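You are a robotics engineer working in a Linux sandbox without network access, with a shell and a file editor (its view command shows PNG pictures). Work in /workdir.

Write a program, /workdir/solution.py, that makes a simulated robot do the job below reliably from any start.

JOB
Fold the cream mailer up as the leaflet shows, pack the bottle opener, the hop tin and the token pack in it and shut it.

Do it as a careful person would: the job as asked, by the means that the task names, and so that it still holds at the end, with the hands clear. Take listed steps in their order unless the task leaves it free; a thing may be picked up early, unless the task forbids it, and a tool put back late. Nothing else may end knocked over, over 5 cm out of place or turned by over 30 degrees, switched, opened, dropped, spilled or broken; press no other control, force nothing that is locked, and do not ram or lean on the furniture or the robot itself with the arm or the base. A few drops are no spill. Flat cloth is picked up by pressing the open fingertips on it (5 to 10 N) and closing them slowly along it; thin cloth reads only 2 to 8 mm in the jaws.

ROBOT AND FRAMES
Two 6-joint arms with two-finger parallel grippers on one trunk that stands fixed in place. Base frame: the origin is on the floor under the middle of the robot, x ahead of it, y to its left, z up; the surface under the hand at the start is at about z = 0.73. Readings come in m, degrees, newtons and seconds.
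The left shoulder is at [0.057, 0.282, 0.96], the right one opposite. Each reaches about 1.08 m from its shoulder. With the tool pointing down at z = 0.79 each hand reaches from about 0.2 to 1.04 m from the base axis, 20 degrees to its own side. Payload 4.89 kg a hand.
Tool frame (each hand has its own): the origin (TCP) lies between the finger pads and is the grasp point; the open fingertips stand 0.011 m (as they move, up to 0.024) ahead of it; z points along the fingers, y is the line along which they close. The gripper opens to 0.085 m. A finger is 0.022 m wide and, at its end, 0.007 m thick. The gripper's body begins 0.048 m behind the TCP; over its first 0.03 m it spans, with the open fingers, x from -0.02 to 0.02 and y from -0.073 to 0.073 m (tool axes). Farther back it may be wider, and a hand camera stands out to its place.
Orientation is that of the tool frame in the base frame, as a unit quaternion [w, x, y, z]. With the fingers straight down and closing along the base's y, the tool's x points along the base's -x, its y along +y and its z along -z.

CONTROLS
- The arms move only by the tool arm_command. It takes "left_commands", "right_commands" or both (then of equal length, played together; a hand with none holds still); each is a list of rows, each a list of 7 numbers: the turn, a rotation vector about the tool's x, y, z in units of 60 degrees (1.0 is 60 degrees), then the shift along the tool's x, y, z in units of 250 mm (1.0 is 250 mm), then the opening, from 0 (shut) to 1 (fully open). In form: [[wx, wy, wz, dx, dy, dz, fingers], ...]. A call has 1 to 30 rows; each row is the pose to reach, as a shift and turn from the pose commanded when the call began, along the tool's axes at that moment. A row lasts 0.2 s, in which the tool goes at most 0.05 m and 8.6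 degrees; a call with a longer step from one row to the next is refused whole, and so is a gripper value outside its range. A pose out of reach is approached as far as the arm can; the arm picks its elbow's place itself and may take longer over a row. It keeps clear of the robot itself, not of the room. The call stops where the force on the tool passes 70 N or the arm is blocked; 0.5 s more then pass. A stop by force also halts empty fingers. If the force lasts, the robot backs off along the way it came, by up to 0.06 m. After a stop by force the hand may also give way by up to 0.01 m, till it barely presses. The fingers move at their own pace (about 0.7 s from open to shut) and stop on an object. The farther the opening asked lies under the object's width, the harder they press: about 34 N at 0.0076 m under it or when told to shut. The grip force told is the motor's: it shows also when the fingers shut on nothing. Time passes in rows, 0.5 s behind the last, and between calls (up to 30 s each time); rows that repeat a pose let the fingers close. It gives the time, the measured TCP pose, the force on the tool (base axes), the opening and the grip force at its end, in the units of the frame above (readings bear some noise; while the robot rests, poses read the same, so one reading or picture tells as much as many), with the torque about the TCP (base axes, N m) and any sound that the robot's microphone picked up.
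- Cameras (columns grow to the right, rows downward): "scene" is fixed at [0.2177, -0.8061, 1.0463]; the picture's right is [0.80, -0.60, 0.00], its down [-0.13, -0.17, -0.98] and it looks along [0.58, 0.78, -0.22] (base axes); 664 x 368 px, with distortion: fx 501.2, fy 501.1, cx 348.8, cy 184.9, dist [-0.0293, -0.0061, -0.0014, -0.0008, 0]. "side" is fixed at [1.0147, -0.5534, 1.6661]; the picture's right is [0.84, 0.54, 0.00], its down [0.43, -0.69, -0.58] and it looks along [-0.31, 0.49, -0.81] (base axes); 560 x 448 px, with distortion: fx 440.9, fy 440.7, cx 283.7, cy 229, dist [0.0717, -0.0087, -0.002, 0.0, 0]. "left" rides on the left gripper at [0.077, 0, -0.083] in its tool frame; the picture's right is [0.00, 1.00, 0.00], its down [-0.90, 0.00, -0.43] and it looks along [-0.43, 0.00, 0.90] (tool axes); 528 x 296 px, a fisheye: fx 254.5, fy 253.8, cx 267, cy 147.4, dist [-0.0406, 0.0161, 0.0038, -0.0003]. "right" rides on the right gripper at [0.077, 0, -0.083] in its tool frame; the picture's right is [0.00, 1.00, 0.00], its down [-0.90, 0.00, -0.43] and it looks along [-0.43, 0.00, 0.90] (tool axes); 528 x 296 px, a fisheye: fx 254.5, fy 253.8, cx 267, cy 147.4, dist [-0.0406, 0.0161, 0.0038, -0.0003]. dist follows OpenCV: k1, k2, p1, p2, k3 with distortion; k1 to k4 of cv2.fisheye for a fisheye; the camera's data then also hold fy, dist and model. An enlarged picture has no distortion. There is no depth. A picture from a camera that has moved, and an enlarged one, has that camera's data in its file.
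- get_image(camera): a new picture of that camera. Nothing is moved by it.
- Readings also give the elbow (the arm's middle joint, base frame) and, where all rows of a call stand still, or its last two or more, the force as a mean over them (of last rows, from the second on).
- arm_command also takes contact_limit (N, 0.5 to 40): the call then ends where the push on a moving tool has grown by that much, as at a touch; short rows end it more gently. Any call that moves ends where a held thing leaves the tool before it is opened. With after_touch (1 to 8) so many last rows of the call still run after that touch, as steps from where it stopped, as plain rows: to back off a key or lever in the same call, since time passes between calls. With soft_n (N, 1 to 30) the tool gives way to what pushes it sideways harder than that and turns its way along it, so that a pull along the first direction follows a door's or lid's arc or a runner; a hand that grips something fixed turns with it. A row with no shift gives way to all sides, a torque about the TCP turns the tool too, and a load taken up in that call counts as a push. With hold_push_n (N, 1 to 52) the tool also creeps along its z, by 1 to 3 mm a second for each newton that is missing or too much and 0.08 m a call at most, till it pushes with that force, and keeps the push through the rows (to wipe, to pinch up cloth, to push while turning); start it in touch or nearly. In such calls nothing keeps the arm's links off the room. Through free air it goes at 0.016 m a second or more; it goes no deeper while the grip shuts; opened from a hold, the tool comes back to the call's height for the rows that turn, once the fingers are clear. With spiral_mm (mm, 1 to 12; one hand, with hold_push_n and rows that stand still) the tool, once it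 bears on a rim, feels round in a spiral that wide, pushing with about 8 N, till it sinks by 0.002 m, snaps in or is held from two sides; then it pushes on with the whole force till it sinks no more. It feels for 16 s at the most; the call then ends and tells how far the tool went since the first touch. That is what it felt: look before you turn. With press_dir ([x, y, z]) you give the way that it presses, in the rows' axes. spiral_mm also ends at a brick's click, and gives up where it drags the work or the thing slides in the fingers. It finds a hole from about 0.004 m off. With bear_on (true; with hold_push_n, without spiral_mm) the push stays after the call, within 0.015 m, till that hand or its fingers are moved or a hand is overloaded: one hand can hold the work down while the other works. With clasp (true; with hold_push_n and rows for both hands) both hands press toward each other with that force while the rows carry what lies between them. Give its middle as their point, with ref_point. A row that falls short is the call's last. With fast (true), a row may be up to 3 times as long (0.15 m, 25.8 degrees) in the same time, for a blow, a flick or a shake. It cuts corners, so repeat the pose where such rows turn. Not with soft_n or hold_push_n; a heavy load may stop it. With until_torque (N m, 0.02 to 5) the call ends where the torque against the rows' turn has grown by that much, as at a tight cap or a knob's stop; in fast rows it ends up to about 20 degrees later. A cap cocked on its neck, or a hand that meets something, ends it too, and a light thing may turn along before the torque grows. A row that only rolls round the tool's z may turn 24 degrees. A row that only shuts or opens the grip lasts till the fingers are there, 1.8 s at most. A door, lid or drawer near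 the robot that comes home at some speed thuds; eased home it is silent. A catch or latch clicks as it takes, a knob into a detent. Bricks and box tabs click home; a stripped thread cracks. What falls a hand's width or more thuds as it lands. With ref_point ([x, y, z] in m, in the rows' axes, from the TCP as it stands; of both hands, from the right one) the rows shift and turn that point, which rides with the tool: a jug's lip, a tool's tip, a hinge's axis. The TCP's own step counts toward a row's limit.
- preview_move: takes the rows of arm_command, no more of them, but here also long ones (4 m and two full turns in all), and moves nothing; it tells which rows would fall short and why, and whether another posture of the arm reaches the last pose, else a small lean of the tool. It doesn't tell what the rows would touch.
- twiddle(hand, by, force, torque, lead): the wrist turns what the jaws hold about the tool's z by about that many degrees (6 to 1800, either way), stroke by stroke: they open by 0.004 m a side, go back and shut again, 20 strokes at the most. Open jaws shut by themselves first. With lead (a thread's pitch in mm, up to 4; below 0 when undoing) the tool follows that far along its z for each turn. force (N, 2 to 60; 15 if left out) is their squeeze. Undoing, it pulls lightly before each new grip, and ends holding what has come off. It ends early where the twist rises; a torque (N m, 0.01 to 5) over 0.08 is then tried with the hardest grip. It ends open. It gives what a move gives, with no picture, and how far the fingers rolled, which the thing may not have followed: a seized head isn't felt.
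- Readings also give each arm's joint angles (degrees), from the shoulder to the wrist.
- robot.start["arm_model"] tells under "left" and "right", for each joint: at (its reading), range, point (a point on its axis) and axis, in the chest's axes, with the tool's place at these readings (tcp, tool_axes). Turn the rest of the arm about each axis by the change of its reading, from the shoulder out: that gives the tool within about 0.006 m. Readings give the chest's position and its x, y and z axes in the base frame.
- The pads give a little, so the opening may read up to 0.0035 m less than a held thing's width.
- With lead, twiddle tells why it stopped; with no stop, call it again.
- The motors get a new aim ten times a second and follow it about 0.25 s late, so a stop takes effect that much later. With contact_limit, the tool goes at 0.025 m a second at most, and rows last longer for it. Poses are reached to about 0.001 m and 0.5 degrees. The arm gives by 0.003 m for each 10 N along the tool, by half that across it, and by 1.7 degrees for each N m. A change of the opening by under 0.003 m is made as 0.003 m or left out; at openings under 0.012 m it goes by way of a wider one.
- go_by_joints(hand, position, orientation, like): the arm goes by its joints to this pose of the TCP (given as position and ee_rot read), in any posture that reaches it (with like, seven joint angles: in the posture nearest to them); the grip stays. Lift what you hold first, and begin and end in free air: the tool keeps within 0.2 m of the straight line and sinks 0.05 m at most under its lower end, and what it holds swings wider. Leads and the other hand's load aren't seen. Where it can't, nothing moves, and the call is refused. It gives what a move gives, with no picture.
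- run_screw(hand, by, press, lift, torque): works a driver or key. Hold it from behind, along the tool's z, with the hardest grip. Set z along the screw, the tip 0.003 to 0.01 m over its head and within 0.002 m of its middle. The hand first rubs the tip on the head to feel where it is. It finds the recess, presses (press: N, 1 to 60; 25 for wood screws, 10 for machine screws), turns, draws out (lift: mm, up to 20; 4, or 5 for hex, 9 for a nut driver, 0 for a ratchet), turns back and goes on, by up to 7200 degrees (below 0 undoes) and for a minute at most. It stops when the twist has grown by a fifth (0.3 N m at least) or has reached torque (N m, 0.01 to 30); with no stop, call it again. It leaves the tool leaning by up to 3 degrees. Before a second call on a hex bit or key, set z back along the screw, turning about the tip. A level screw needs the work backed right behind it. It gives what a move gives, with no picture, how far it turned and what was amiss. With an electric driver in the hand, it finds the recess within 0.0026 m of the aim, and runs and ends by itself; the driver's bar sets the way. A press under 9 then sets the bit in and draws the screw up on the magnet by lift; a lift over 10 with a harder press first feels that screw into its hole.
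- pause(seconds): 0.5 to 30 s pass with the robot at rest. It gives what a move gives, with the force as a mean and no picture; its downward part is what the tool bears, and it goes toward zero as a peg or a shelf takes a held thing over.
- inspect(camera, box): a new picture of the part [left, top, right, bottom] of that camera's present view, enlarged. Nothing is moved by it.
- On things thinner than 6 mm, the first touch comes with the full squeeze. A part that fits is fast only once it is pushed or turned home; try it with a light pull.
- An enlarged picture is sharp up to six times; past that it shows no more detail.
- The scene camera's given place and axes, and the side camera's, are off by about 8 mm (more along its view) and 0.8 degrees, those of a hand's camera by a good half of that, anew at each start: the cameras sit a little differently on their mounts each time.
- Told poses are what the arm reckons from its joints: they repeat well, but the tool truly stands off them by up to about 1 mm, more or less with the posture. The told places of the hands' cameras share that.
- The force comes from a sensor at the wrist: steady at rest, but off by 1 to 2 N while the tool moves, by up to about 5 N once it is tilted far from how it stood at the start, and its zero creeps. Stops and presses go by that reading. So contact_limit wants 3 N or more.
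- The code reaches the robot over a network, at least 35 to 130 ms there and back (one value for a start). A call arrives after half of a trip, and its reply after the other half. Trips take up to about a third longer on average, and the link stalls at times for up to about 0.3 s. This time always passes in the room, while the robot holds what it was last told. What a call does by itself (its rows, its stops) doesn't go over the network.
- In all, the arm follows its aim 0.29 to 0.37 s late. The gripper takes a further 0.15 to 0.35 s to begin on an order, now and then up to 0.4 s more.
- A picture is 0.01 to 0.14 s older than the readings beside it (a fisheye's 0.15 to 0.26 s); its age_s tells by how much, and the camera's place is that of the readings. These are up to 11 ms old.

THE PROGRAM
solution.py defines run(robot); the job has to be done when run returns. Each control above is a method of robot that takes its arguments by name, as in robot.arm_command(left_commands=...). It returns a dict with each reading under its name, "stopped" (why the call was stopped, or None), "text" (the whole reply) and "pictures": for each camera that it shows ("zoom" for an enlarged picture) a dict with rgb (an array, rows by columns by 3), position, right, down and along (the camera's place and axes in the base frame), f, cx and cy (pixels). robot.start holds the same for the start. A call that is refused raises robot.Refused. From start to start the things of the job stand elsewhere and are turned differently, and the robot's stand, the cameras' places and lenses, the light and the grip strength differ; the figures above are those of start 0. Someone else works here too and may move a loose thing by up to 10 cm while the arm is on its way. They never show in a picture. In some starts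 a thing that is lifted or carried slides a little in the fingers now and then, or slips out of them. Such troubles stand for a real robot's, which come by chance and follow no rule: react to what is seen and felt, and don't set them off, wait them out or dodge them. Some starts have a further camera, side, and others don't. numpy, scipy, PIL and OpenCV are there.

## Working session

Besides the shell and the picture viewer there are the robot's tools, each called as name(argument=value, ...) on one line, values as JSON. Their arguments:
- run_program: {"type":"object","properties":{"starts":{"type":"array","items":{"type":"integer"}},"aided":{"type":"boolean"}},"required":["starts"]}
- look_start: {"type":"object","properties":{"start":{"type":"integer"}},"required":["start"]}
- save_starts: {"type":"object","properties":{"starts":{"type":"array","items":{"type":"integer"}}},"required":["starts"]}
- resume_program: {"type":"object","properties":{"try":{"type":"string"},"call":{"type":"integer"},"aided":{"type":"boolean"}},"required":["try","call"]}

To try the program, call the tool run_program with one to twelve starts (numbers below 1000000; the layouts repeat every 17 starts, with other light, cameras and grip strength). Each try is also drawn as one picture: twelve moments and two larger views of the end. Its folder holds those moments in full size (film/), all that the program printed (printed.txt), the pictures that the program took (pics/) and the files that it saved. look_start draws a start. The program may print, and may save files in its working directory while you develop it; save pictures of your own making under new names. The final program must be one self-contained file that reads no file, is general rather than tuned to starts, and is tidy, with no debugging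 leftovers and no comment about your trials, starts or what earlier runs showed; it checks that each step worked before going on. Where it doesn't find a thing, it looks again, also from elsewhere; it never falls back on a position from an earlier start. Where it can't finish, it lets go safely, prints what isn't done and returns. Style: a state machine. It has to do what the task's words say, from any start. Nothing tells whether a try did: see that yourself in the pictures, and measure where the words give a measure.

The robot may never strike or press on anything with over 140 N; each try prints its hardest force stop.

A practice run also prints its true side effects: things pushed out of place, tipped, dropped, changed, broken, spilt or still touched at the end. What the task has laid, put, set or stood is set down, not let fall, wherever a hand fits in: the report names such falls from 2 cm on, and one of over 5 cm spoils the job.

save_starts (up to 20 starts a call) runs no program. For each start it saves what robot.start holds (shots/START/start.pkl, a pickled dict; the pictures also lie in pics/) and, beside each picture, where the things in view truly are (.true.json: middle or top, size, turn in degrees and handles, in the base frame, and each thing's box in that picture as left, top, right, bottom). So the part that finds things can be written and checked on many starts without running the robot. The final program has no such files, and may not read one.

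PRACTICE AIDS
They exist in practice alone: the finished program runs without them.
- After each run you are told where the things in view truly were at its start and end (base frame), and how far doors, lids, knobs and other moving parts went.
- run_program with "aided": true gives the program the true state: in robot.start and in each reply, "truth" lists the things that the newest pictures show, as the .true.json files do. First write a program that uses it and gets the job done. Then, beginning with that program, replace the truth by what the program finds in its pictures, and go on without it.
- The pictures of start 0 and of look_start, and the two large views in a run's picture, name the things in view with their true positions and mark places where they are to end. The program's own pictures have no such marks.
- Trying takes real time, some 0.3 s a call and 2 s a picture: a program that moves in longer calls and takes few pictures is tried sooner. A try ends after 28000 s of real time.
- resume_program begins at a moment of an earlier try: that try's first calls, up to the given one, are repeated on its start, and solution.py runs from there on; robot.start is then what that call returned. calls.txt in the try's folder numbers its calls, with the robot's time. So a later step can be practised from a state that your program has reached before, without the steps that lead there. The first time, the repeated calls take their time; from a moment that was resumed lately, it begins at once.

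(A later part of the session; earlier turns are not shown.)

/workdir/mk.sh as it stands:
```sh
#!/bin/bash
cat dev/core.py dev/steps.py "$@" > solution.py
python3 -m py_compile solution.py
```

```bash
cd /workdir; cat src/b_vis.py
```

```text
# ---------------------------------------------------------------------------------------------
# Pictures
# ---------------------------------------------------------------------------------------------

OWN_FINGERS = np.array([(-25, 14), (25, 14), (42, 36), (50, 80), (92, 72), (215, 160),
                        (-215, 160), (-92, 72), (-50, 80), (-42, 36)])


def sample(image, pixels):
    flat = pixels.reshape(-1, 2).astype(np.float32)
    padded = np.resize(flat, (len(flat) // 512 + 1, 512, 2))
    values = cv2.remap(image, padded, None, cv2.INTER_LINEAR, borderMode=cv2.BORDER_CONSTANT)
    return values.reshape(-1, *image.shape[2:])[:len(flat)].reshape(*pixels.shape[:-1], *image.shape[2:])


class Camera:
    """What is learnt about a hand's camera: how it sits off its told place, and how it shows the table."""

    def __init__(self):
        self.mount = np.zeros(6)
        self.table = None


class View:
    """A picture of a hand's camera, taken with the fingers shut."""

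    def __init__(self, picture, camera):
        self.lens, self.camera, self.mount = picture, camera, camera.mount
        self.told_origin = np.array(picture['position']) * 1000
        self.told_axes = np.array([picture['right'], picture['down'], picture['along']])
        self.colour = np.log(cv2.GaussianBlur(picture['rgb'].astype(np.float32), (0, 0), 0.6) + 10)
        height, width = self.colour.shape[:2]
        centre = np.array([picture['cx'], picture['cy']])
        self.clear = np.zeros((height, width), np.float32)
        cv2.circle(self.clear, tuple(map(int, centre)), int(picture['f']), 1, -1)
        cv2.fillPoly(self.clear, [(OWN_FINGERS * picture['f'] / 254.5 + centre).astype(np.int32)], 0)
        self.clear[:2] = self.clear[-2:] = 0
        gx, gy = (cv2.Sobel(self.colour, cv2.CV_32F, *order) / 8 for order in ((1, 0), (0, 1)))
        tensor = np.dstack([(gx * gx).mean(2), (gx * gy).mean(2), (gy * gy).mean(2)]) * self.clear[..., None]
        self.tensors = {blur: cv2.GaussianBlur(tensor, (0, 0), blur) if blur else tensor for blur in (0, 1.5, 3)}

    @property
    def origin(self):
        return self.told_origin + self.mount[:3] @ self.told_axes

    def project(self, points):
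        seen = (points - self.origin) @ (turn(self.mount[3:], 1) @ self.told_axes).T
        off_axis = np.hypot(seen[..., 0], seen[..., 1]) + 1e-9
        angle = np.arctan2(off_axis, seen[..., 2])
        radius = angle * np.polyval([*self.lens['dist'][3::-1], 1], np.minimum(angle, 1.3) ** 2)
        scale = (radius / off_axis)[..., None] * (self.lens['f'], self.lens['fy'])
        return seen[..., :2] * scale + (self.lens['cx'], self.lens['cy'])

    def project_edges(self, points, along):
        """The pixels of edge points, and the unit normals of the edges there."""
        pixels = self.project(points)
        step = self.project(points + along) - pixels
        return pixels, step[..., ::-1] * (1, -1) / (np.linalg.norm(step, axis=-1, keepdims=True) + 1e-9)

    def contrast(self, pixels, normals, blur=0):
        """How much more the colour changes across the normals than along the edge."""
        xx, xy, yy = np.moveaxis(sample(self.tensors[blur], pixels), -1, 0)
        across = xx * normals[..., 0] ** 2 + 2 * xy * normals[..., 0] * normals[..., 1] + yy * normals[..., 1] ** 2
        return np.sqrt(np.maximum(across - 1.5 * (xx + yy - across), 0))

    def colours(self, points):
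        """The log colours at the points, and whether they are in clear view."""
        pixels = self.project(points)
        return sample(self.colour, pixels), sample(self.clear, pixels) > 0.99

    def learn_table_colour(self):
        """Takes the warmer half of what lies in the middle of the reach for the table."""
        x, y = np.meshgrid(np.arange(560, 900, 10.0), np.arange(-450, 560, 10.0))
        colours, clear = self.colours(np.dstack([x, y, np.full_like(x, TABLE)]))
        colours = colours[clear]
        warmth = colours[:, 0] - colours[:, 2]
        self.camera.table = np.median(colours[warmth > np.percentile(warmth, 45)], 0)


class Shape:
    """A model of slabs with its place (x, y, yaw, z) and fold angles, to be matched with views."""

    def __init__(self, model, state):
        self.model, self.state = model, dict(state)

    @property
    def frame(self):
        return Frame(self.state['x'], self.state['y'], self.state['yaw'], self.state.get('z', 0))

    def rims(self):
        """Points along all slab edges with their directions and outward normals, in the shape's frame."""
        parts = []
        for name, slab in self.model.items():
            rot, shift = placement(self.state, name, self.model)
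            middle = slab.rim * (1, 1, 0) + (0, 0, np.mean(slab.z))
            parts.append(np.hstack([slab.rim @ rot.T + shift, slab.along @ rot.T, slab.outward @ rot.T,
                                    (middle + 2.5 * slab.outward) @ rot.T + shift]))
        return np.split(np.vstack(parts), 4, axis=1)

    def hidden(self, points, view):
        """Which of the points, given in the shape's frame, the shape hides from the view."""
        eye = self.frame.local(view.origin)
        hidden = np.zeros(len(points), bool)
        for name, slab in self.model.items():
            rot, shift = placement(self.state, name, self.model)
            start, end = (points - shift) @ rot, (eye - shift) @ rot
            for level in slab.z:
                part = (level - start[:, 2]) / (end[2] - start[:, 2] + 1e-9)
                hidden |= (part > 1e-4) & (part < 1) & slab.covers(start + part[:, None] * (end - start))
        return hidden

    def showing(self, views, names=None):
        """For each view, the indices of the rim points that should show as edges in it."""
        points, _, outward, beside = self.rims()
        free = np.concatenate([np.full(len(slab.rim), names is None or name in names)
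                               for name, slab in self.model.items()])
        for name, slab in self.model.items():
            rot, shift = placement(self.state, name, self.model)
            local = (beside - shift) @ rot
            free &= ~(slab.covers(local, 0.3) & (local[:, 2] > slab.z[0] - 0.3) & (local[:, 2] < slab.z[1] + 0.3))
        free = np.flatnonzero(free)
        chosen = []
        for view in views:
            clear = sample(view.clear, view.project(self.frame.point(points[free]))) > 0.99
            chosen.append(free[clear & ~self.hidden(points[free] + 0.2 * outward[free], view)])
        return chosen

    def edges(self, views, chosen):
        points, along, _, _ = self.rims()
        frame = self.frame
        return [view.project_edges(frame.point(points[k]), along[k] @ frame.rot.T) for view, k in zip(views, chosen)]

    def support(self, views, names=None, blur=0):
        """From 0 to 1, how well the pictures bear out the edges that should show."""
        values = np.concatenate([view.contrast(*edge, blur)
                                 for view, edge in zip(views, self.edges(views, self.showing(views, names)))])
        return float((values / (values + 0.04)).sum() / (len(values) + 8))

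    def search(self, views, reach, swing, step, keep=1):
        """Tries a grid of shifts and turns; returns the best few states."""
        points, along, _, _ = self.rims()
        chosen = [k[::max(1, len(k) // 90)] for k in self.showing(views)]
        line = np.arange(-reach, reach + 0.1, step)
        shifts = np.array([(dx, dy, 0) for dx in line for dy in line])
        yaw_step = np.degrees(step / np.linalg.norm(points[:, :2], axis=1).max()) * 1.2
        found = []
        for dyaw in np.linspace(-swing, swing, 2 * int(np.ceil(swing / yaw_step)) + 1):
            frame = Frame(self.state['x'], self.state['y'], self.state['yaw'] + dyaw, self.state.get('z', 0))
            score = np.zeros(len(shifts))
            for view, k in zip(views, chosen):
                if len(k):
                    normals = view.project_edges(frame.point(points[k]), along[k] @ frame.rot.T)[1]
                    pixels = view.project(frame.point(points[k]) + shifts[:, None])
                    values = view.contrast(pixels, normals, 3 if step > 5 else 1.5)
                    score += (values / (values + 0.04)).sum(1)
            best = score.argmax()
            found.append((score[best], dict(self.state, x=frame.x + shifts[best, 0], y=frame.y + shifts[best, 1],
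                                            yaw=frame.yaw)))
        return [state for _, state in sorted(found, key=lambda pair: -pair[0])[:keep]]

    def scan(self, views, fold, angles, names):
        """Sets a fold to the angle at which the named panels match best; near its old angle, if in doubt."""
        scores = [Shape(self.model, {**self.state, fold: a}).support(views, names, 1.5)
                  + 0.06 * (abs(a - self.state[fold]) < 12) for a in angles]
        self.state[fold] = float(angles[int(np.argmax(scores))])

    def fit(self, views, keys=('x', 'y', 'yaw'), windows=(6, 4, 3, 2), mounts=()):
        """Pulls the edges onto the pictures' by adjusting the keys of the state and any camera mounts."""
        slots = [(self.state, key) for key in keys] + [(mount, k) for mount in mounts for k in range(6)]
        spreads = np.array([20.0] * len(keys) + [3, 3, 3, 0.5, 0.5, 0.5] * len(mounts))
        for key in keys:
            self.state.setdefault(key, 0.0)
        prior = np.array([holder[key] for holder, key in slots[:len(keys)]] + [0.0] * 6 * len(mounts))
        for window in windows:
            chosen = self.showing(views)
            edges = self.edges(views, chosen)
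            steps = np.arange(-window, window + 0.1, 0.25)
            misses, weights = [], []
            for view, (pixels, normals) in zip(views, edges):
                profile = view.contrast(pixels[:, None] + steps[:, None] * normals[:, None], normals[:, None])
                profile = profile * np.exp(-0.5 * (steps / (1.2 * window)) ** 2)
                peak = profile.max(1, keepdims=True)
                near = np.abs(steps - steps[profile.argmax(1)][:, None]) < 1.3
                mass = np.maximum(profile - 0.6 * peak, 0) * near + 1e-9
                misses.append((mass * steps).sum(1) / mass.sum(1))
                weights.append(peak[:, 0] ** 2 / (peak[:, 0] ** 2 + 0.05 ** 2))
            misses, weights = np.concatenate(misses), np.concatenate(weights)
            slopes = []
            for holder, key in slots:
                holder[key] += 0.05
                slopes.append(np.concatenate([((moved[0] - pixels) * normals).sum(1) / 0.05 for moved, (pixels, normals)
                                              in zip(self.edges(views, chosen), edges)]))
                holder[key] -= 0.05
            slopes = np.array(slopes).T
            drift = np.array([holder[key] for holder, key in slots]) - prior
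            change = np.zeros(len(slots))
            for _ in range(5):
                robust = 0.3 * weights / (1 + ((misses - slopes @ change) / (0.3 * window)) ** 2)
                change = np.linalg.solve(slopes.T * robust @ slopes + np.diag(spreads ** -2),
                                         slopes.T * robust @ misses - drift / spreads ** 2)
            for (holder, key), delta in zip(slots, change):
                holder[key] += delta
        return self


class Grid:
    """Square cells over the table, rows along x and columns along y."""

    def __init__(self, low=(250, -800), high=(1150, 850), cell=5.0):
        self.low, self.cell = np.array(low, float), cell
        self.x, self.y = np.meshgrid(*(np.arange(a, b, cell) for a, b in zip(low, high)), indexing='ij')

    def tints(self, view, height):
        """Red, green and blue against the table's colour at that height, and which cells the view shows."""
        colours, clear = view.colours(np.dstack([self.x, self.y, np.full_like(self.x, TABLE + height)]))
        return np.moveaxis(colours - view.camera.table, -1, 0), clear

    def evidence(self, views, height, measure):
        """A measure of the tints, held between -1 and 1 and averaged over the views."""
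        total, count = 0.0, 1e-3
        for view in views:
            tints, clear = self.tints(view, height)
            total, count = total + np.clip(measure(*tints), -1, 1) * clear, count + clear
        return (total / count).astype(np.float32)

    def covered(self, slabs, frames):
        """The cells under the slabs in any of the frames."""
        mask = np.zeros(self.x.shape, np.uint8)
        for frame in frames:
            for slab in slabs:
                corners = (slab.corners @ frame.rot[:2, :2].T + frame.origin[:2] - self.low) / self.cell
                cv2.fillPoly(mask, [np.round(corners[:, ::-1] * 8).astype(np.int32)], 1, shift=3)
        return mask > 0

    def distance(self, mask):
        """From each cell to the nearest cell of the mask."""
        return cv2.distanceTransform((~mask).astype(np.uint8), cv2.DIST_L2, 5).clip(0, 1e3) * self.cell

    def match(self, evidence, model, yaws, allowed=True):
        """Where and how turned a model has most evidence inside its outline and least around it."""
        size = np.ceil(max(np.hypot(*slab.corners.T).max() for slab in model.values()) / self.cell + 6) * self.cell
        patch = Grid((-size, -size), (size + 1, size + 1), self.cell)
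        best = (-np.inf, None)
        for yaw in yaws:
            inside = patch.covered(model.values(), [Frame(0, 0, yaw)])
            around = ~inside & (patch.distance(inside) <= 4 * self.cell)
            scores = sum(weight * cv2.filter2D(evidence, -1, (mask / mask.sum()).astype(np.float32),
                                               borderType=cv2.BORDER_CONSTANT)
                         for mask, weight in ((inside, 0.5), (around, -0.5)))
            scores = np.where(allowed, scores, -1)
            k = np.unravel_index(scores.argmax(), scores.shape)
            if scores[k] > best[0]:
                best = (float(scores[k]), {'x': self.x[k], 'y': self.y[k], 'yaw': float(yaw)})
        return best


def like_table(red, green, blue):
    return 1 - np.sqrt(((blue - red) / 0.2) ** 2 + ((green - (red + blue) / 2) / 0.08) ** 2
                       + ((red + green + blue) / 2.1) ** 2)


def like_card(red, green, blue):
    return (blue - red) / 0.12 - 1.4


def like_pack(red, green, blue):
    glaring = np.minimum(((red + blue) / 2 - green - 0.06) / 0.05, (red + 0.2) / 0.1)
    return np.maximum((red - green - 0.35) / 0.25, glaring)


def like_tin(red, green, blue):
    return (green - (red + blue) / 2 - 0.25) / 0.15


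def like_opener(red, green, blue):
    return np.min([(-green - 0.18) / 0.15, (blue - green) / 0.045 - 1, (0.17 - np.abs(red - green + 0.02)) / 0.05], 0)


LOOKS_LIKE = {'bottle opener': like_opener, 'token pack': like_pack, 'hop tin': like_tin}
SYMMETRY = {'bottle opener': 360, 'token pack': 180, 'hop tin': 18}


def find_blank(views):
    grid = Grid(cell=6.0)
    _, state = grid.match(grid.evidence(views, CARD, like_card), MAILER, range(0, 360, 4))
    blank = Shape(MAILER, state)
    blank.state = blank.search(views, 9, 3, 3)[0]
    return blank.fit(views)


def carried_by(fold):
    """The panel of a fold and all that hang on it."""
    return [fold] + [name for child, slab in MAILER.items() if slab.parent == fold for name in carried_by(child)]


def track(mailer, views, loose):
    """The mailer as the views show it, from what was last known; the loose folds are sought anew."""
    for reach, swing, step, keep in ((15, 4, 3, 1), (120, 40, 8, 3)):
        states = mailer.search(views, reach, swing, step, keep)
        if keep > 1 and mailer.state['F'] < 25:
            states.append({**mailer.state, **find_blank(views).state})
        found = []
        for state in states:
            shape = Shape(MAILER, state).fit(views, windows=(step + 2, 4))
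            for fold in loose:
                angles = range(-30 * fold.startswith('e'), 93 if fold == 'lid' else 121, 3)
                shape.scan(views, fold, angles, carried_by(fold))
                if fold == 'B':
                    shape.fit(views, ['x', 'y', 'yaw', 'B'], (4, 3))
            found.append(shape.fit(views, ['x', 'y', 'yaw', *(fold for fold in loose if fold != 'lid')], (4, 3, 2)))
        best = max(found, key=lambda shape: shape.support(views))
        if best.support(views) > 0.4:
            return best
    raise Setback('the mailer is not where it was')


def find_item(name, views, grid, allowed=True, floor=0.0, heading=None):
    """The item's shape, or None where the allowed cells do not show it. A heading tells its likely way round."""
    model = ITEMS[name]
    body = {key: slab for key, slab in model.items() if key != 'head'}
    evidence = grid.evidence(views, floor + 16, LOOKS_LIKE[name])
    keys = ('x', 'y') if name == 'hop tin' else ('x', 'y', 'yaw')

    def merit(shape):
        likely = heading is not None and abs(wrap(shape.frame.yaw - heading)) < 90
        return shape.support(views, list(body)) + shape.support(views, ['head']) + 0.4 * likely

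    for _ in range(3):
        score, state = grid.match(evidence, body, range(0, SYMMETRY[name], 10), allowed)
        if score < 0.28:
            return None
        guesses = [Shape(model, dict(state, z=floor))]
        if 'head' in model:
            x, y, _ = guesses[0].frame.point((-43, 0, 0))
            guesses.append(Shape(model, dict(x=x, y=y, z=floor, yaw=state['yaw'] + 180)))
        shape = max((Shape(model, start).fit(views, keys, (4, 3, 2)) for guess in guesses
                     for start in guess.search(views, 9, 10 * ('yaw' in keys), 2, 7)), key=merit)
        shape.score = score, [round(shape.support(views, list(body)), 2)]  # dev
        if shape.support(views, list(body)) > 0.42:
            return shape
        allowed = allowed & (np.hypot(grid.x - state['x'], grid.y - state['y']) > 70)
    return None


class Table:
    """The table as the views show it: its near edge, its top, and what stands on it beside the job's things."""

    def __init__(self, views, blank):
        self.grid = grid = Grid()
        card = grid.distance(grid.covered(MAILER.values(), [blank.frame])) < 15
        xs, ys = grid.x[:, 0], grid.y[0]
        layers = [(view, like_table(*tints), clear) for view in views for tints, clear in [grid.tints(view, 0)]]
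        rises = np.zeros(len(xs))
        for view, likeness, clear in layers:
            seen = clear & ~card & (np.abs(grid.y - blank.frame.y) < 450) & (grid.x < view.origin[0] + 10)
            values = np.clip(likeness, -0.5, 0.7)
            for k in (1, 2, 3, 4, 5):
                rises[5:-5] += ((np.roll(values, -k, 0) - np.roll(values, k, 0))
                                * np.roll(seen, -k, 0) * np.roll(seen, k, 0)).sum(1)[5:-5]
        self.edge = float(xs[np.where(xs < blank.frame.x, rises, 0).argmax()])
        rows = (grid.x > self.edge + 20) & (grid.x < self.edge + 350)
        bare = np.where(card, 1, grid.evidence(views, 0, like_table))[rows[:, 0]]
        gaps = ys[np.percentile(bare, 60, axis=0) < 0.47]
        self.profile = np.percentile(bare, 60, axis=0)  # dev
        self.right = max(gaps[gaps < blank.frame.y - 200], default=ys[0])
        self.left = min(gaps[gaps > blank.frame.y + 200], default=ys[-1])
        self.top = (grid.x > self.edge) & (grid.x < self.edge + 600) & (grid.y > self.right) & (grid.y < self.left)
        strange = np.all([(likeness < -0.4) | ~clear for _, likeness, clear in layers], 0)
        strange &= ~card & (grid.distance(~self.top) > 20)
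        _, labels, stats, _ = cv2.connectedComponentsWithStats(strange.astype(np.uint8))
        large = strange & (stats[labels, cv2.CC_STAT_AREA] * grid.cell ** 2 > 7000)
        self.obstacles = grid.distance(grid.distance(large) > 50) > 50
```

```bash
cd /workdir; tail -42 runs/059_start477/log.txt | cut -c1-200; echo; grep -H "left the tool" runs/0[3-5]*/printed.txt | cut -c1-170
```

```text
   item token pack err [-1.9 -1.4 -0. ] 0.81 [0.66] [-10.7 -54.3  12. ] yaw -90 tilt 0
=== 274 shut_lid ()
275 t560 shut_lid:1545 |  | 614,2,1,0 t0 | L1,-2,-1 R0,-1,0 o0.0/75.6 
276 t562 shut_lid:1547 |  | 612,2,1,1 t0 | L2,-1,-1 R-1,-1,0 o0.0/75.6 
277 t564 shut_lid:1549 | B=90 lid=1 | 612,2,1,1 t0 | L2,-2,-1 R0,0,0 o0.0/75.6 
278 t568 shut_lid:1550 | B=91 lid=36 flap=71 | 612,2,1,1 t0 | L2,-2,-1 R-2,-1,4 o0.0/76.4 
279 t570 shut_lid:1556 | lid=46 flap=82 | 614,3,1,1 t0 | L5,-2,0 R-2,0,3 o0.0/59.6 
280 t571 shut_lid:1556 | lid=50 flap=96 | 614,3,1,1 t0 | L4,-2,0 R-2,0,4 o0.0/54.4 
281 t573 shut_lid:1556 | lid=54 flap=107 | 614,3,1,1 t0 | L4,-2,0 R-3,0,4 o0.0/48.8 
282 t574 shut_lid:1556 | lid=58 flap=116 | 614,3,1,1 t0 | L5,-2,0 R-3,0,4 o0.0/43.2 
283 t576 shut_lid:1556 | lid=61 flap=114 | 614,3,1,1 t0 | L4,-2,0 R-2,0,3 o0.0/46.8 
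284 t578 shut_lid:1556 | lid=64 flap=110 | 614,3,1,1 t0 | L5,-2,0 R-2,2,6 o0.0/51.2 
285 t580 shut_lid:1558 | flap=104 | 611,2,1,1 t0 | L1,-2,-1 R2,0,2 o0.0/70.8 
286 t580 shut_lid:1560 | lid=70 | 611,3,1,1 t0 | L1,-2,-1 R1,0,4 o0.0/71.2 
287 t581 shut_lid:1560 | lid=76 flap=100 | 611,3,1,1 t0 | L2,-2,-1 R1,0,3 o0.0/71.2 
288 t582 shut_lid:1560 | lid=79 | 610,3,1,1 t0 | L1,-2,-1 R1,0,9 o0.0/71.6 
289 t583 shut_lid:1560 |  | 610,3,1,1 t0 | L2,-2,0 R4,-2,16 o0.0/72.8 
290 t584 shut_lid:1562 |  | 610,3,1,1 t0 | L1,-2,-1 R0,0,0 o0.0/70.8 
291 t589 shut_lid:1565 | flap=98 | 610,3,1,1 t0 | L1,-2,-1 R0,-5,46 o0.0/0.0 
292 t593 shut_lid:1566 |  | 610,3,1,1 t0 | L1,-2,-1 R0,-5,46 o0.0/0.0 
293 t597 shut_lid:1567 |  | 608,3,1,2 t0 | L0,0,0 R0,0,0 o0.0/0.0 
294 t599 look:1079 |  | 608,3,1,2 t0 | L0,0,0 R0,1,0 o0.0/0.0 
TRACK 0.65 (0.3s)  err -1.7 -0.3 0.1 lid=79+5 flap=98-9 tR=90-6 iR=89+6
=== 296 shut_lid ()
297 t605 shut_lid:1545 |  | 608,3,1,2 t0 | L2,-2,-1 R-1,0,0 o0.0/75.6 
298 t607 shut_lid:1547 |  | 606,3,1,3 t0 | L2,-2,-1 R0,0,0 o0.0/75.6 
299 t612 shut_lid:1565 |  | 606,3,1,3 t0 | L3,-2,-1 R0,-7,46 o0.0/0.0 
300 t616 shut_lid:1566 |  | 606,3,1,3 t0 | L3,-2,-1 R0,-6,46 o0.0/0.0 
301 t620 shut_lid:1567 |  | 605,3,1,3 t0 | L1,0,0 R0,0,0 o0.0/0.0 
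302 t622 look:1079 |  | 605,3,1,3 t0 | L0,0,0 R0,1,0 o0.0/0.0 
TRACK 0.66 (0.3s)  err -1.6 0.0 0.3 lid=79+5 flap=98-9 tR=90-6 iR=89+6
=== 304 shut_lid ()
305 t628 shut_lid:1545 |  | 605,3,1,3 t0 | L1,-2,-1 R0,0,0 o0.0/75.6 
306 t630 shut_lid:1547 |  | 604,3,1,4 t0 | L2,-1,-1 R0,0,0 o0.0/75.6 
307 t635 shut_lid:1565 |  | 603,3,1,4 t0 | L2,-2,-1 R0,-6,47 o0.0/0.0 
308 t638 shut_lid:1566 |  | 603,3,1,4 t0 | L3,-2,-1 R0,-5,48 o0.0/0.0 
309 t642 shut_lid:1567 |  | 601,3,1,4 t0 | L0,-1,0 R0,0,0 o0.0/0.0 
310 t644 look:1079 |  | 601,3,1,4 t0 | L0,0,0 R0,0,0 o0.0/0.0 
TRACK 0.49 (0.3s)  err 4.7 0.5 0.8 lid=79+11 flap=98-9 tR=90-5 iR=89+6
=== 312 None ()
##  The mailer is folded, packed and shut.
END F=89 B=91 lid=79 flap=98 eFL=90 eBL=90 oL=90 tL=89 iL=90 wL=92 eFR=90 eBR=90 oR=90 tR=90 iR=89 wR=92

runs/034_start212/printed.txt:clear_away ['token pack']: stopped in row 7 (right hand): the held thing left the tool; the commanded pose is now the measured one
runs/040_start236/printed.txt:pack ['hop tin']: stopped in row 10 (left hand): the held thing left the tool; the commanded pose is now the measured one
runs/041_start340/printed.txt:pack ['bottle opener']: stopped in row 26 (left hand): the held thing left the tool; the commanded pose is now the measured one
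runs/041_start348/printed.txt:pack ['bottle opener']: stopped in row 13 (left hand): the held thing left the tool; the commanded pose is now the measured one
runs/045_start352/printed.txt:clear_away ['token pack']: stopped in row 5 (right hand): the held thing left the tool; the commanded pose is now the measured one
runs/045_start355/printed.txt:pack ['bottle opener']: stopped in row 4 (left hand): the held thing left the tool; the commanded pose is now the measured one
runs/051_start361/printed.txt:clear_away ['token pack']: stopped in row 7 (right hand): the held thing left the tool; the commanded pose is now the measured one
runs/052_start376/printed.txt:pack ['hop tin']: stopped in row 16 (left hand): the held thing left the tool; the commanded pose is now the measured one
runs/059_start477/printed.txt:pack ['bottle opener']: stopped in row 1 (left hand): the held thing left the tool; the commanded pose is now the measured one
runs/059_start481/printed.txt:clear_away ['bottle opener']: stopped in row 5 (left hand): the held thing left the tool; the commanded pose is now the measured one
```

```bash
cd /workdir; cat src/a_geom.py; cat dev/load.py dev/pics.py
```

```text
"""Folds the cream mailer, packs the opener, the tin and the token pack in it and shuts it.

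Lengths are in mm and angles in degrees. In the mailer's own frame X runs from the middle of its
bottom toward the lid, Y to the left and Z up from the table. A hand or side is +1 (left) or -1
(right). A pose is (TCP position, rotation matrix, opening).
"""
import re
from collections import Counter

import cv2
import numpy as np
from scipy.spatial.transform import Rotation

EX, EY, EZ = np.eye(3)
DOWN = np.diag([-1.0, 1.0, -1.0])
TABLE = 730.0
CARD = 3.0
HAND = {1: 'left', -1: 'right'}
SIDE = {1: 'L', -1: 'R'}


class Setback(Exception):
    """A step did not work out; it may be tried again."""


# ---------------------------------------------------------------------------------------------
# Geometry
# ---------------------------------------------------------------------------------------------

def turn(axis, angle):
    return cv2.Rodrigues(np.asarray(axis, float) * np.radians(angle))[0]


def wrap(angle, period=360):
    return (angle + period / 2) % period - period / 2


def aim(ahead=0, left=0, roll=0):
    """The tool pointing down, rolled, then tipped to point ahead and to the left."""
    return turn(EX, left) @ turn(EY, -ahead) @ DOWN @ turn(EZ, roll)


def tip_reach(opening):
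    """How far the fingertips stand ahead of the TCP."""
    return np.sqrt(57.5 ** 2 - (opening / 2 - 5.7) ** 2) - 34.5


def tip_at(point, rot, opening=0, offset=(0, 0, 0)):
    """The pose that brings the middle of the fingertips, plus a tool offset, to the point."""
    lever = np.add(offset, (0, 0, tip_reach(opening)))
    return np.asarray(point, float) - rot @ lever, rot, opening


def touching(point, normal, rot, gap=0):
    """The pose in which the shut fingertips just touch a face at the point."""
    normal = np.asarray(normal, float)
    stand_off = 11 * abs(rot[:, 0] @ normal) + 7.5 * abs(rot[:, 1] @ normal) + gap
    return tip_at(np.add(point, stand_off * normal), rot)


def shifted(pose, x=0, y=0, z=0):
    return pose[0] + (x, y, z), pose[1], pose[2]


def opened(pose, opening):
    return pose[0], pose[1], opening


def swung(pose, axis, angle, pivot):
    rot = turn(axis, angle)
    return rot @ (pose[0] - pivot) + pivot, rot @ pose[1], pose[2]


def tip_dip(pose):
    """How far the lowest corner of the fingertips lies under their middle."""
    return np.abs(pose[1][2, :2]) @ (11, pose[2] / 2 + 7.5)


def arm_foot(hand):
    return np.array([60.0, 420 * hand, 960])


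def spare_reach(hand, pose):
    """How much farther than a pose in the base frame the arm can stretch."""
    x, y, z = pose[0] - 242 * pose[1][:, 2] - arm_foot(hand)
    return 817 - np.hypot(np.sqrt(max(x * x + y * y - 133 ** 2, 0)) - 100, z)


def leant(hand, pose, lean):
    """The pose tipped outward, away from the arm's foot, with the fingertips as high as before."""
    tip = pose[0] + pose[1][:, 2] * tip_reach(pose[2])
    axis = np.cross(tip - arm_foot(hand), EZ)
    tipped = swung(pose, axis / np.linalg.norm(axis), lean, tip)
    return shifted(tipped, z=tip_dip(tipped) - tip_dip(pose))


def lean_needed(hand, pose, lift=0):
    """The least lean with which the arm reaches the pose, also when it is lifted."""
    for lean in range(0, 40, 2):
        if spare_reach(hand, shifted(leant(hand, pose, lean), z=lift)) > 18:
            return lean
    return 40


def within_reach(hand, pose, lift=0):
    return leant(hand, pose, lean_needed(hand, pose, lift))


class Frame:
    """A place and heading on the table. Called with a pose, it gives that pose in the base frame."""

    def __init__(self, x, y, yaw, z=0.0):
        self.x, self.y, self.yaw = x, y, yaw
        self.origin = np.array([x, y, TABLE + z])
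        self.rot = turn(EZ, yaw)

    def point(self, local):
        return np.asarray(local, float) @ self.rot.T + self.origin

    def local(self, point):
        return (np.asarray(point, float) - self.origin) @ self.rot

    def __call__(self, pose):
        return self.point(pose[0]), self.rot @ pose[1], pose[2]


class Slab:
    """A convex outline with a thickness; it may hang on another slab by a crease."""

    def __init__(self, outline, parent=None, pivot=(0, 0), axis=EX, z=(0, CARD)):
        corners = np.array(outline, float)
        if cv2.contourArea(corners.astype(np.float32), True) < 0:
            corners = corners[::-1]
        self.corners, self.parent, self.axis, self.z = corners, parent, axis, z
        self.pivot = np.array([*pivot, CARD / 2])
        sides = np.roll(corners, -1, 0) - corners
        lengths = np.linalg.norm(sides, axis=1)
        self.normals = sides[:, ::-1] * (1, -1) / lengths[:, None]
        self.offsets = (self.normals * corners).sum(1)
        rim = []
        for corner, side, length, normal in zip(corners, sides, lengths, self.normals):
            count = int(length / 7 + 0.5)
            for k in range(count):
                rim += [[*(corner + side * (k + 0.5) / count), level, *side / length, 0, *normal, 0] for level in z]
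        self.rim, self.along, self.outward = np.split(np.array(rim), 3, axis=1)

    def covers(self, points, margin=0.0):
        return (points[:, :2] @ self.normals.T < self.offsets + margin).all(1)


def mailer_panels():
    """F and B are the front and back walls. Per side: e ears, o outer wall, t its top, i inner wall, w wing."""
    def both_halves(half):
        return half + [(x, -y) for x, y in half[::-1]]

    panels = {
        'base': Slab(both_halves([(-61.6, 103.2), (61.6, 103.2)])),
        'F': Slab(both_halves([(-124.5, 100), (-61.6, 100)]), 'base', (-61.6, 0), EY),
        'B': Slab(both_halves([(61.6, 100), (124.5, 100)]), 'base', (61.6, 0), -EY),
        'lid': Slab(both_halves([(124.5, 93), (244, 93)]), 'B', (124.5, 0), -EY),
        'flap': Slab(both_halves([(244, 88), (278, 88), (294, 82), (300.5, 66)]), 'lid', (244, 0), -EY),
    }
    ear = [(123, 100), (121, 132), (107.5, 157), (69, 157), (65, 153), (65, 100)]
    wing = [(127, 92), (140, 119), (163, 138), (177.5, 146), (218, 146), (237, 92)]
    for s, k in SIDE.items():
        for name, parent, crease, outline in (
                ('eF', 'F', 100, [(-x, y) for x, y in ear]),
                ('eB', 'B', 100, ear),
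                ('o', 'base', 103.2, [(-63.5, 103.2), (63.5, 103.2), (63.5, 166.3), (-63.5, 166.3)]),
                ('t', 'o' + k, 166.3, [(-60, 166.3), (60, 166.3), (60, 173.2), (-60, 173.2)]),
                ('i', 't' + k, 173.2, [(-59.5, 173.2), (59.5, 173.2), (56, 234.5), (-56, 234.5)]),
                ('w', 'lid', 92, wing)):
            panels[name + k] = Slab([(x, y * s) for x, y in outline], parent, (0, crease * s), EX * s)
    return panels


MAILER = mailer_panels()
INTERIOR = Slab([(-60, -95), (60, -95), (60, 95), (-60, 95)])
ITEMS = {
    'bottle opener': {
        'handle': Slab([(-60, -12), (17, -12), (17, 12), (-60, 12)], z=(0, 18)),
        'head': Slab([(17, -9), (40, -19), (55, -19), (60, -14), (60, 14), (55, 19), (40, 19), (17, 9)],
                     z=(7.5, 10.5))},
    'hop tin': {'tin': Slab([27.2 * turn(EZ, a)[:2, 0] for a in range(0, 360, 18)], z=(0, 19))},
    'token pack': {'pack': Slab([(-37.5, -23), (37.5, -23), (37.5, 23), (-37.5, 23)], z=(0, 18))},
}


def placement(folds, name, model=MAILER):
    """Rotation and shift that take a panel from the flat blank to where the folds put it."""
    slab = model[name]
    if slab.parent is None:
        return np.eye(3), np.zeros(3)
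    rot, shift = placement(folds, slab.parent, model)
    fold = turn(slab.axis, folds.get(name, 0))
    return rot @ fold, shift + rot @ (slab.pivot - fold @ slab.pivot)


def on_panel(folds, name, x, y, z=CARD / 2):
    rot, shift = placement(folds, name)
    return rot @ (x, y, z) + shift


def outer_normal(folds, name):
    return -placement(folds, name)[0][:, 2]


def pushing(folds, name, x, y, rot, gap=0):
    """The shut fingertips on the outer face of a panel."""
    return touching(on_panel(folds, name, x, y, 0), outer_normal(folds, name), rot, gap)


"""exec(open('dev/load.py').read()): the sources plus helpers to load dumps"""
import glob,pickle,sys
exec(compile(''.join(open(f).read() for f in sorted(glob.glob('/workdir/src/*.py'))),'sol','exec'))
np.set_printoptions(precision=1,suppress=True,linewidth=200)
def load_state(f):
    d=pickle.load(open(f,'rb')); t=Table.__new__(Table); vars(t).update(d['table']); t.grid=Grid()
    return d,t,Shape(MAILER,d['mailer']),{k:Shape(ITEMS[k],v) for k,v in d['items'].items()}
def load_views(f):
    d=pickle.load(open(f,'rb')); V=[]
    for lens,mount,table in d['views']:
        c=Camera(); c.mount=mount; c.table=table; V.append(View(lens,c))
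    return d,V
"""exec after load.py: views from the saved pictures of an unaided try"""
import json,os
def pics(run):
    out=[]
    for f in sorted(glob.glob('/workdir/runs/%s/pics/*.png'%run)):
        n,c=os.path.basename(f)[:-4].split('_')
        if c in('left','right') and n!='000':
            d=json.load(open(f[:-4]+'.json')); d['rgb']=cv2.imread(f)[...,::-1].copy(); d['n']=int(n); d['hand']=1 if c=='left' else -1; out.append(d)
    return out
def surveyed(run):
    P=pics(run); cams={h:Camera() for h in HAND}; V=[View(p,cams[p['hand']]) for p in P[:6]]
    for v in V[:2]: v.learn_table_colour()
    b=find_blank(V[:4]); b.fit(V,windows=(9,7,5,3,2,2),mounts=[c.mount for c in cams.values()])
    t=Table(V,b); b.state.update({n:0.0 for n in MAILER if n!='base'})
    return P,cams,V,b,t
```

```bash
cd /workdir; for s in 448 449 460 464 465 466; do echo "--- $s"; grep -B4 -A3 "=== .* repack" runs/059_start$s/log.txt | cut -c1-170; n=$(grep "=== .* repack" runs/059_start$s/log.txt | awk '{print $2}'); grep -E "^ *$((n+2))[ :]" runs/059_start$s/calls.txt | cut -c1-300; done; head -5 runs/059_start460/calls.txt | cut -c1-300; cat build.py
```

```text
--- 448
177 t368 retreat:1136 |  | 568,1,1,0 t0 | L0,0,0 R0,0,0 o35.6/0.0 
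178 t372 look:1079 |  | 568,1,1,0 t0 | L1,0,0 R0,0,0 o0.0/0.0 
TRACK 0.53 (0.9s)  err 0.5 -0.6 -0.2 F=89+0 B=89+0 iL=90+6 tR=90-5 iR=89+6
   item bottle opener err [-0.8 -1.   0.8] 0.69 [0.58] [-31.1  31.   12. ] yaw -89 tilt 0
=== 180 repack ('bottle opener',)
181 t377 repack:1477 |  | 568,1,1,0 t0 | L0,0,0 R0,0,0 o34.1/0.0 
182 t380 seize:1424 |  | 565,2,1,1 t0 | L1,0,1 R0,0,0 o34.1/0.0 stopped in row 2 (left hand): the force on the tool changed by as much as was asked; the commanded pose no
##  repack ['bottle opener']: a finger came down on something
182 380.4 s arm_command
--- 449
185 t370 retreat:1136 |  | 618,-2,1,0 t0 | L0,0,0 R0,0,0 o36.0/0.0 
186 t374 look:1079 |  | 618,-2,1,0 t0 | L0,0,-1 R0,0,0 o0.0/0.0 
TRACK 0.60 (0.8s)  err -1.5 0.2 -0.1 F=89+0 B=89-0
   item bottle opener err [-2.6 -1.7  1.7] 0.65 [0.59] [-28.   32.3  12. ] yaw -90 tilt 0
=== 188 repack ('bottle opener',)
189 t379 repack:1477 |  | 618,-2,1,0 t0 | L0,0,0 R0,0,0 o34.0/0.0 
190 t382 seize:1424 |  | 615,-1,1,1 t0 | L0,0,0 R0,0,0 o34.0/0.0 stopped in row 2 (left hand): the force on the tool changed by as much as was asked; the commanded pose n
##  repack ['bottle opener']: a finger came down on something
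190 382.0 s arm_command
--- 460
164 t346 retreat:1136 |  | 617,3,1,0 t0 | L0,0,0 R0,0,0 o36.0/0.0 
165 t349 look:1079 |  | 617,3,1,0 t0 | L0,0,0 R0,0,0 o0.0/0.0 
TRACK 0.61 (0.9s)  err -1.9 -0.2 -0.0 F=89+2 B=89+0
   item bottle opener err [-1.1 -0.2 -0. ] 0.85 [0.69] [-22.6   6.7  12. ] yaw -88 tilt 0
=== 167 repack ('bottle opener',)
168 t355 repack:1477 |  | 617,3,1,0 t0 | L0,0,0 R0,0,0 o33.9/0.0 
169 t358 seize:1424 |  | 617,3,1,0 t0 | L0,0,1 R0,0,0 o33.9/0.0 stopped in row 2 (left hand): the force on the tool changed by as much as was asked; the commanded pose no
##  repack ['bottle opener']: a finger came down on something
169 357.9 s arm_command
--- 464
189 t389 look:1079 |  | 565,38,1,0 t0 | L0,0,0 R0,0,1 o0.0/0.0 
TRACK 0.58 (0.9s)  err 0.5 -1.4 -0.0 F=89-1 B=89+0 tL=92-6 iL=88+7
   item bottle opener err [-0.3 -3.3 -2.2] 0.55 [0.51] [37.   1.9 12. ] yaw -89 tilt 0
   item hop tin err [-1.6 -0.5  0. ] 0.72 [0.58] [-24.   47.9  12. ] yaw -83 tilt 180
=== 191 repack ('hop tin',)
192 t393 repack:1477 |  | 565,38,1,0 t0 | L0,0,0 R0,0,0 o64.0/0.0 
193 t396 seize:1424 |  | 565,38,1,0 t0 | L0,0,0 R0,0,0 o64.0/0.0 stopped in row 2 (left hand): the force on the tool changed by as much as was asked; the commanded pose n
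##  repack ['hop tin']: a finger came down on something
193 396.4 s arm_command
--- 465
200 t398 look:1079 |  | 574,-3,1,0 t0 | L0,0,0 R0,0,0 o0.0/0.0 
TRACK 0.61 (0.9s)  err 1.4 -1.2 -0.1 F=89+0 B=89-0
   item bottle opener err [ 0.7 -3.1 -1.7] 0.55 [0.59] [36.1  2.7 12. ] yaw -90 tilt 0
   item hop tin err [ 1.7 -1.3  0. ] 0.72 [0.63] [-23.   41.6  12. ] yaw -121 tilt 0
=== 202 repack ('hop tin',)
203 t402 repack:1477 |  | 574,-3,1,0 t0 | L0,0,0 R0,0,0 o63.5/0.0 
204 t406 seize:1424 |  | 574,-3,1,0 t0 | L0,0,0 R0,0,0 o63.5/0.0 stopped in row 2 (left hand): the force on the tool changed by as much as was asked; the commanded pose n
##  repack ['hop tin']: a finger came down on something
204 405.9 s arm_command
--- 466
TRACK 0.59 (0.9s)  err -1.7 -0.2 -0.3 F=89+0 B=89+0
   item bottle opener err [-1.7 -2.  -2.2] 0.60 [0.59] [37.2  0.9 12. ] yaw -89 tilt 0
   item hop tin err [-1.2 -0.1  0. ] 0.71 [0.53] [-18.1  57.7  12. ] yaw -44 tilt 0
   item token pack err [-3.   0.6 -0.1] 0.86 [0.52] [-22.7 -17.4  12. ] yaw 89 tilt 180
=== 238 repack ('token pack',)
239 t453 repack:1477 |  | 616,-5,1,0 t0 | L0,0,0 R0,0,0 o0.0/85.1 
240 t456 seize:1424 |  | 616,-5,1,0 t0 | L0,0,0 R0,0,1 o0.0/85.1 stopped in row 2 (right hand): the force on the tool changed by as much as was asked; the commanded pose 
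##  repack ['token pack']: a finger came down on something
240 456.4 s arm_command
1 2.4 s arm_command
2 2.5 s get_image
3 2.6 s get_image
4 4.8 s arm_command
5 5.0 s get_image
"""build.py final | dev [stop=NAME] [from=runs/X/sNNN.pkl] [notrust] [extra=file]"""
import sys,glob,re,base64,zlib,py_compile
src=''.join(open(f).read() for f in sorted(glob.glob('/workdir/src/*.py')))
opt=dict(a.split('=') if '=' in a else (a,1) for a in sys.argv[1:])
if 'final' in opt: src=''.join(l for l in src.splitlines(True) if not l.rstrip().endswith('# dev'))
else:
    src+=open('/workdir/dev/hooks.py').read()
    if 'stop' in opt: src+='DEV.stop=%r\n'%opt['stop']
    if 'notrust' in opt: src+='DEV.trust=False\n'
    if 'from' in opt: src+='SAVED=(%d,%r)\n'%(int(re.search(r's(\d+).pkl',opt['from']).group(1)),base64.b64encode(zlib.compress(open(opt['from'],'rb').read())).decode())
    if 'extra' in opt: src+=open(opt['extra']).read()
out=opt.get('out','/workdir/solution.py'); open(out,'w').write(src); py_compile.compile(out,doraise=True)
```

```bash
cd /workdir; for r in runs/058_*; do echo $r; grep -A1 "shut_lid:15" $r/log.txt | grep -B0 -E "shut_lid" | tail -3 | cut -c1-150; done; cat dev/hooks.py 2>/dev/null | head -120; ls dev
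```

```text
runs/058_start392
runs/058_start396
302 t602 shut_lid:1538 | lid=91 flap=89 | 562,35,1,1 t0 | L0,0,0 R0,0,3 o0.0/0.0 
303 t606 shut_lid:1539 |  | 562,35,1,1 t0 | L0,1,-1 R0,0,3 o0.0/0.0 
304 t610 shut_lid:1540 |  | 562,35,1,1 t0 | L0,0,0 R0,0,0 o0.0/0.0 
runs/058_start397
runs/058_start398
307 t601 shut_lid:1538 | wR=91 | 612,4,1,3 t0 | L0,-1,0 R0,-4,49 o0.0/0.0 
308 t604 shut_lid:1539 | lid=92 flap=88 tR=88 | 611,4,1,3 t0 | L-1,-2,0 R-1,0,6 o0.0/0.0 
309 t608 shut_lid:1540 | wR=89 | 611,4,1,3 t0 | L0,-1,0 R0,0,0 o0.0/0.0 
runs/058_start409
297 t590 shut_lid:1538 | lid=91 flap=89 | 620,-50,1,1 t0 | L0,-1,-1 R0,0,2 o0.0/0.0 
298 t594 shut_lid:1539 |  | 620,-50,1,1 t0 | L0,-1,0 R0,0,2 o0.0/0.0 
299 t598 shut_lid:1540 |  | 620,-50,1,1 t0 | L0,0,0 R0,0,0 o0.0/0.0 
runs/058_start413
315 t600 shut_lid:1538 | lid=91 flap=89 | 558,35,1,1 t0 | L-4,5,2 R0,0,2 o0.0/0.0 
316 t603 shut_lid:1539 |  | 558,35,1,1 t0 | L-4,5,2 R0,0,2 o0.0/0.0 
317 t607 shut_lid:1540 |  | 558,35,1,1 t0 | L-1,0,0 R0,0,0 o0.0/0.0 
runs/058_start414
278 t571 shut_lid:1538 | lid=91 flap=88 | 560,-5,1,1 t0 | L0,0,-1 R0,0,3 o0.0/0.0 
279 t574 shut_lid:1539 |  | 560,-5,1,1 t0 | L0,0,-1 R0,0,3 o0.0/0.0 
280 t578 shut_lid:1540 |  | 560,-5,1,1 t0 | L0,0,0 R0,0,0 o0.0/0.0 
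runs/058_start415
292 t592 shut_lid:1538 | lid=91 flap=89 | 612,-3,1,1 t0 | L0,0,0 R0,0,1 o0.0/0.0 
293 t596 shut_lid:1539 |  | 612,-3,1,1 t0 | L0,0,0 R0,0,1 o0.0/0.0 
294 t600 shut_lid:1540 |  | 612,-3,1,1 t0 | L0,0,0 R0,1,0 o0.0/0.0 
runs/058_start426
297 t591 shut_lid:1538 | lid=91 flap=88 | 609,52,1,2 t0 | L-2,0,0 R0,0,5 o0.0/0.0 
298 t594 shut_lid:1539 |  | 609,52,1,2 t0 | L-2,0,0 R0,0,5 o0.0/0.0 
299 t598 shut_lid:1540 |  | 609,52,1,2 t0 | L0,0,0 R0,0,1 o0.0/0.0 
runs/058_start430
310 t586 shut_lid:1538 | lid=91 flap=89 | 579,-10,1,1 t0 | L-2,2,0 R0,0,4 o0.0/0.0 
311 t590 shut_lid:1539 |  | 579,-10,1,1 t0 | L-1,2,0 R0,0,3 o0.0/0.0 
312 t594 shut_lid:1540 |  | 579,-10,1,1 t0 | L0,0,0 R0,0,0 o0.0/0.0 
runs/058_start431
runs/058_start432
292 t580 shut_lid:1538 | lid=91 flap=88 | 617,0,1,1 t0 | L1,0,3 R0,0,4 o0.0/0.0 
293 t583 shut_lid:1539 |  | 617,0,1,1 t0 | L1,0,3 R0,0,4 o0.0/0.0 
294 t587 shut_lid:1540 |  | 617,0,1,1 t0 | L0,0,0 R0,0,0 o0.0/0.0 


# ======================= dev hooks
import os, sys, time, pickle, builtins, traceback
np.set_printoptions(precision=1, suppress=True, linewidth=200)
_LOG = sys.stdout if os.path.exists('mk.sh') else open('log.txt', 'w')
def log(*a): builtins.print(*a, file=_LOG, flush=True)
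def print(*a): log('## ', *a); builtins.print(*a) if _LOG is not sys.stdout else None
TN = {'front wall': 'F', 'back wall': 'B', 'lid': 'lid', 'tuck flap': 'flap'}
for _s, _k in (('left', 'L'), ('right', 'R')):
    TN.update({_s + ' front ear': 'eF' + _k, _s + ' back ear': 'eB' + _k, _s + ' outer wall': 'o' + _k, _s + ' wall top': 't' + _k, _s + ' inner wall': 'i' + _k, _s + ' lid wing': 'w' + _k})
class DEV: T = {}; n = 0; old = {}; looks = 0; trust = True; stop = None; job = None
def take(r):
    for t in r.get('truth', []): DEV.T[t['name'].replace('cream mailer ', '')] = dict(t, n=DEV.n)
def angles(): return {v: DEV.T[k]['now'] for k, v in TN.items() if k in DEV.T}
def true_state():
    if 'cream mailer' not in DEV.T: return None
    t = DEV.T['cream mailer']; c = np.array(t['centre']) * 1000
    return dict(angles(), x=c[0] + .5, y=c[1] + .5, yaw=wrap(t['yaw'] + 90))
_call = Rig.call
def call(self, control, **a):
    DEV.n += 1; r = _call(self, control, **a); take(r)
    if control == 'get_image': return r
    f = sys._getframe(1)
    while f.f_code.co_name in ('move', 'go', 'wait', 'bear_down', 'views_from', '<listcomp>', '<dictcomp>'): f = f.f_back
    A = angles(); ch = ' '.join('%s=%.0f' % (k, v) for k, v in A.items() if abs(v - DEV.old.get(k, 0)) >= 1.5)
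    DEV.old = {k: (v if abs(v - DEV.old.get(k, 0)) >= 1.5 else DEV.old.get(k, 0)) for k, v in A.items()}
    t = DEV.T.get('cream mailer'); box = '%d,%d,%d,%d t%d' % (*np.array(t['centre']) * 1000 - (0, 0, 730), wrap(t['yaw'] + 90), t['tilt']) if t else ''
    extra = ' '.join(str(r[k])[:130] for k in r if k != 'text' and r[k] and ('reach' in k or k in ('heard', 'stopped'))) if True else ''
    log('%d t%.0f %s:%d | %s | %s | L%d,%d,%d R%d,%d,%d o%.1f/%.1f %s' % (DEV.n, r['clock'], f.f_code.co_name, f.f_lineno, ch, box, *self.force(1), *self.force(-1), self.gap(1), self.gap(-1), extra))
    return r
Rig.call = call
def dump(tag, views, **more):
    DEV.looks += 1
    pickle.dump(dict(more, n=DEV.n, T=dict(DEV.T), truth=true_state(), views=[(v.lens, v.mount.copy(), v.camera.table) for v in views]), open('v%03d_%s.pkl' % (DEV.n, tag), 'wb'))
_track = track
def track(mailer, views, touched, *rest):
    dump('track', views, prior=dict(mailer.state), touched=list(touched)); tr = true_state(); t0 = time.process_time()
    try: sh = _track(mailer, views, touched, *rest)
    except Setback:
        log('TRACK FAILED')
        if not (tr and DEV.trust): raise
        return Shape(MAILER, {**mailer.state, **tr})
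    txt = 'TRACK %.2f (%.1fs) ' % (sh.support(views), time.process_time() - t0)
    if not tr: log(txt, ' '.join('%s=%.1f' % kv for kv in sh.state.items() if abs(kv[1]) > .5)); return sh
    e = {k: wrap(sh.state[k] - v) if k not in 'xy' else sh.state[k] - v for k, v in tr.items()}
    log(txt, 'err %.1f %.1f %.1f' % (e['x'], e['y'], e['yaw']), ' '.join('%s=%.0f%+.0f' % (k, tr[k], v) for k, v in e.items() if k in MAILER and (abs(v) > 5 or k in touched)))
    if DEV.trust:
        bad = [k for k, v in e.items() if abs(v) > (4 if k in MAILER else 3 if k != 'yaw' else 2)]
        if bad: log('   OVERRIDE', bad); sh.state.update({k: tr[k] for k in bad})
    return sh
_find_item = find_item
def find_item(name, views, grid, allowed=True, floor=0.0, heading=None):
    it = _find_item(name, views, grid, allowed, floor, heading); t = DEV.T.get(name)
    if grid.cell < 4: dump('item_' + name.split()[-1], views, name=name, grid=(grid.low, grid.cell, grid.x.shape), allowed=allowed, floor=floor)
    if it is None:
        if grid.cell < 4 or len(views) > 2: log('   item', name, 'None')
    elif t:
        e = np.array([it.state['x'] - t['centre'][0] * 1000 - .5, it.state['y'] - t['centre'][1] * 1000 - .5, wrap(it.state['yaw'] - t['yaw'], SYMMETRY[name]) * (name != 'hop tin')])
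        if grid.cell < 4 or len(views) > 2 or np.abs(e).max() > 5: log('   item', name, 'err', e, '%.2f' % it.score[0], it.score[1], DEV.job.frame.local(np.array(t['centre']) * 1000) if floor else '', 'yaw %d tilt %d' % (wrap(t['yaw'] - DEV.job.frame.yaw), t['tilt']) if floor else '')
    else: log('   item', name, '%.0f %.0f %.0f' % (it.state['x'], it.state['y'], it.state['yaw']), '%.2f' % it.score[0], it.score[1], DEV.job.frame.local(it.frame.origin) if floor else '')
    return it
_Table = Table
def Table(views, blank):
    dump('survey', views, prior=dict(blank.state)); t = _Table(views, blank)
    log('TABLE', t.edge, t.right, t.left, 'mounts', views[0].mount, views[1].mount, 'support %.2f' % blank.support(views)); return t
class Stop(Exception): pass
_next = Job.next_state
def next_state(self):
    keep = {k: v for k, v in vars(self).items() if k not in ('rig', 'tries', 'table', 'mailer', 'items', 'packed', 'route', 'frame')}; keep['goal'] = self.route and (self.route[-1].x, self.route[-1].y, 0)
    if self.mailer: pickle.dump(dict(keep=keep, table=vars(self.table) | {'grid': None}, mailer=self.mailer.state, items={k: v.state for k, v in self.items.items()}, packed={k: v.state for k, v in self.packed.items()}, cams={h: vars(c) for h, c in self.rig.cameras.items()}, aims=self.rig.aims), open('s%03d.pkl' % DEV.n, 'wb'))
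    step = _next(self); name = step[0].__name__ if step[0] else None
    log('=== %d %s %s' % (DEV.n, name, step[1:]))
    if name is not None and name == DEV.stop: raise Stop
    return step
Job.next_state = next_state
def restore(job, d):
    vars(job).update(d['keep']); job.table = _Table.__new__(_Table); vars(job.table).update(d['table']); job.table.grid = Grid()
    job.route = d['keep'].get('goal') and [Frame(*d['keep']['goal'])]
    job.mailer = Shape(MAILER, d['mailer']); job.frame = job.mailer.frame
    job.items = {k: Shape(ITEMS[k], v) for k, v in d['items'].items()}; job.packed = {k: Shape(ITEMS[k], v) for k, v in d['packed'].items()}
    for h, c in d['cams'].items(): vars(job.rig.cameras[h]).update(c)
    job.rig.aims = d['aims']; job.rig.adrift = set()
SAVED = None
def run(robot):
    take(robot.start); job = DEV.job = Job(robot)
    if SAVED:
        import base64, zlib; DEV.n = SAVED[0]; restore(job, pickle.loads(zlib.decompress(base64.b64decode(SAVED[1]))))
    try: job.run()
    except Stop: pass
    except Exception: log(traceback.format_exc()); raise
    log('END', ' '.join('%s=%.0f' % kv for kv in angles().items()))
al.py
brief.py
core.py
dry.py
e1.py
e10.py
e11.py
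e12.py
e13.py
e14.py
e15.py
e16.py
e17.py
e18.py
e19.py
e2.py
e20.py
e21.py
e22.py
e23.py
e24.py
e3.py
e4.py
e5.py
e6.py
e7.py
e8.py
e9.py
ed.py
hooks.py
it.py
layouts.py
lib.py
load.py
mont.py
p1.py
p2.py
p3.py
p4.py
p5.py
p6.py
peek.py
pics.py
poses.txt
sim.py
steps.py
steps_old.py
tr.py
util.py
v1.py
v3.py
x_align.py
x_drop.py
x_front.py
x_lid.py
x_peek.py
x_prev.py
x_prev2.py
```

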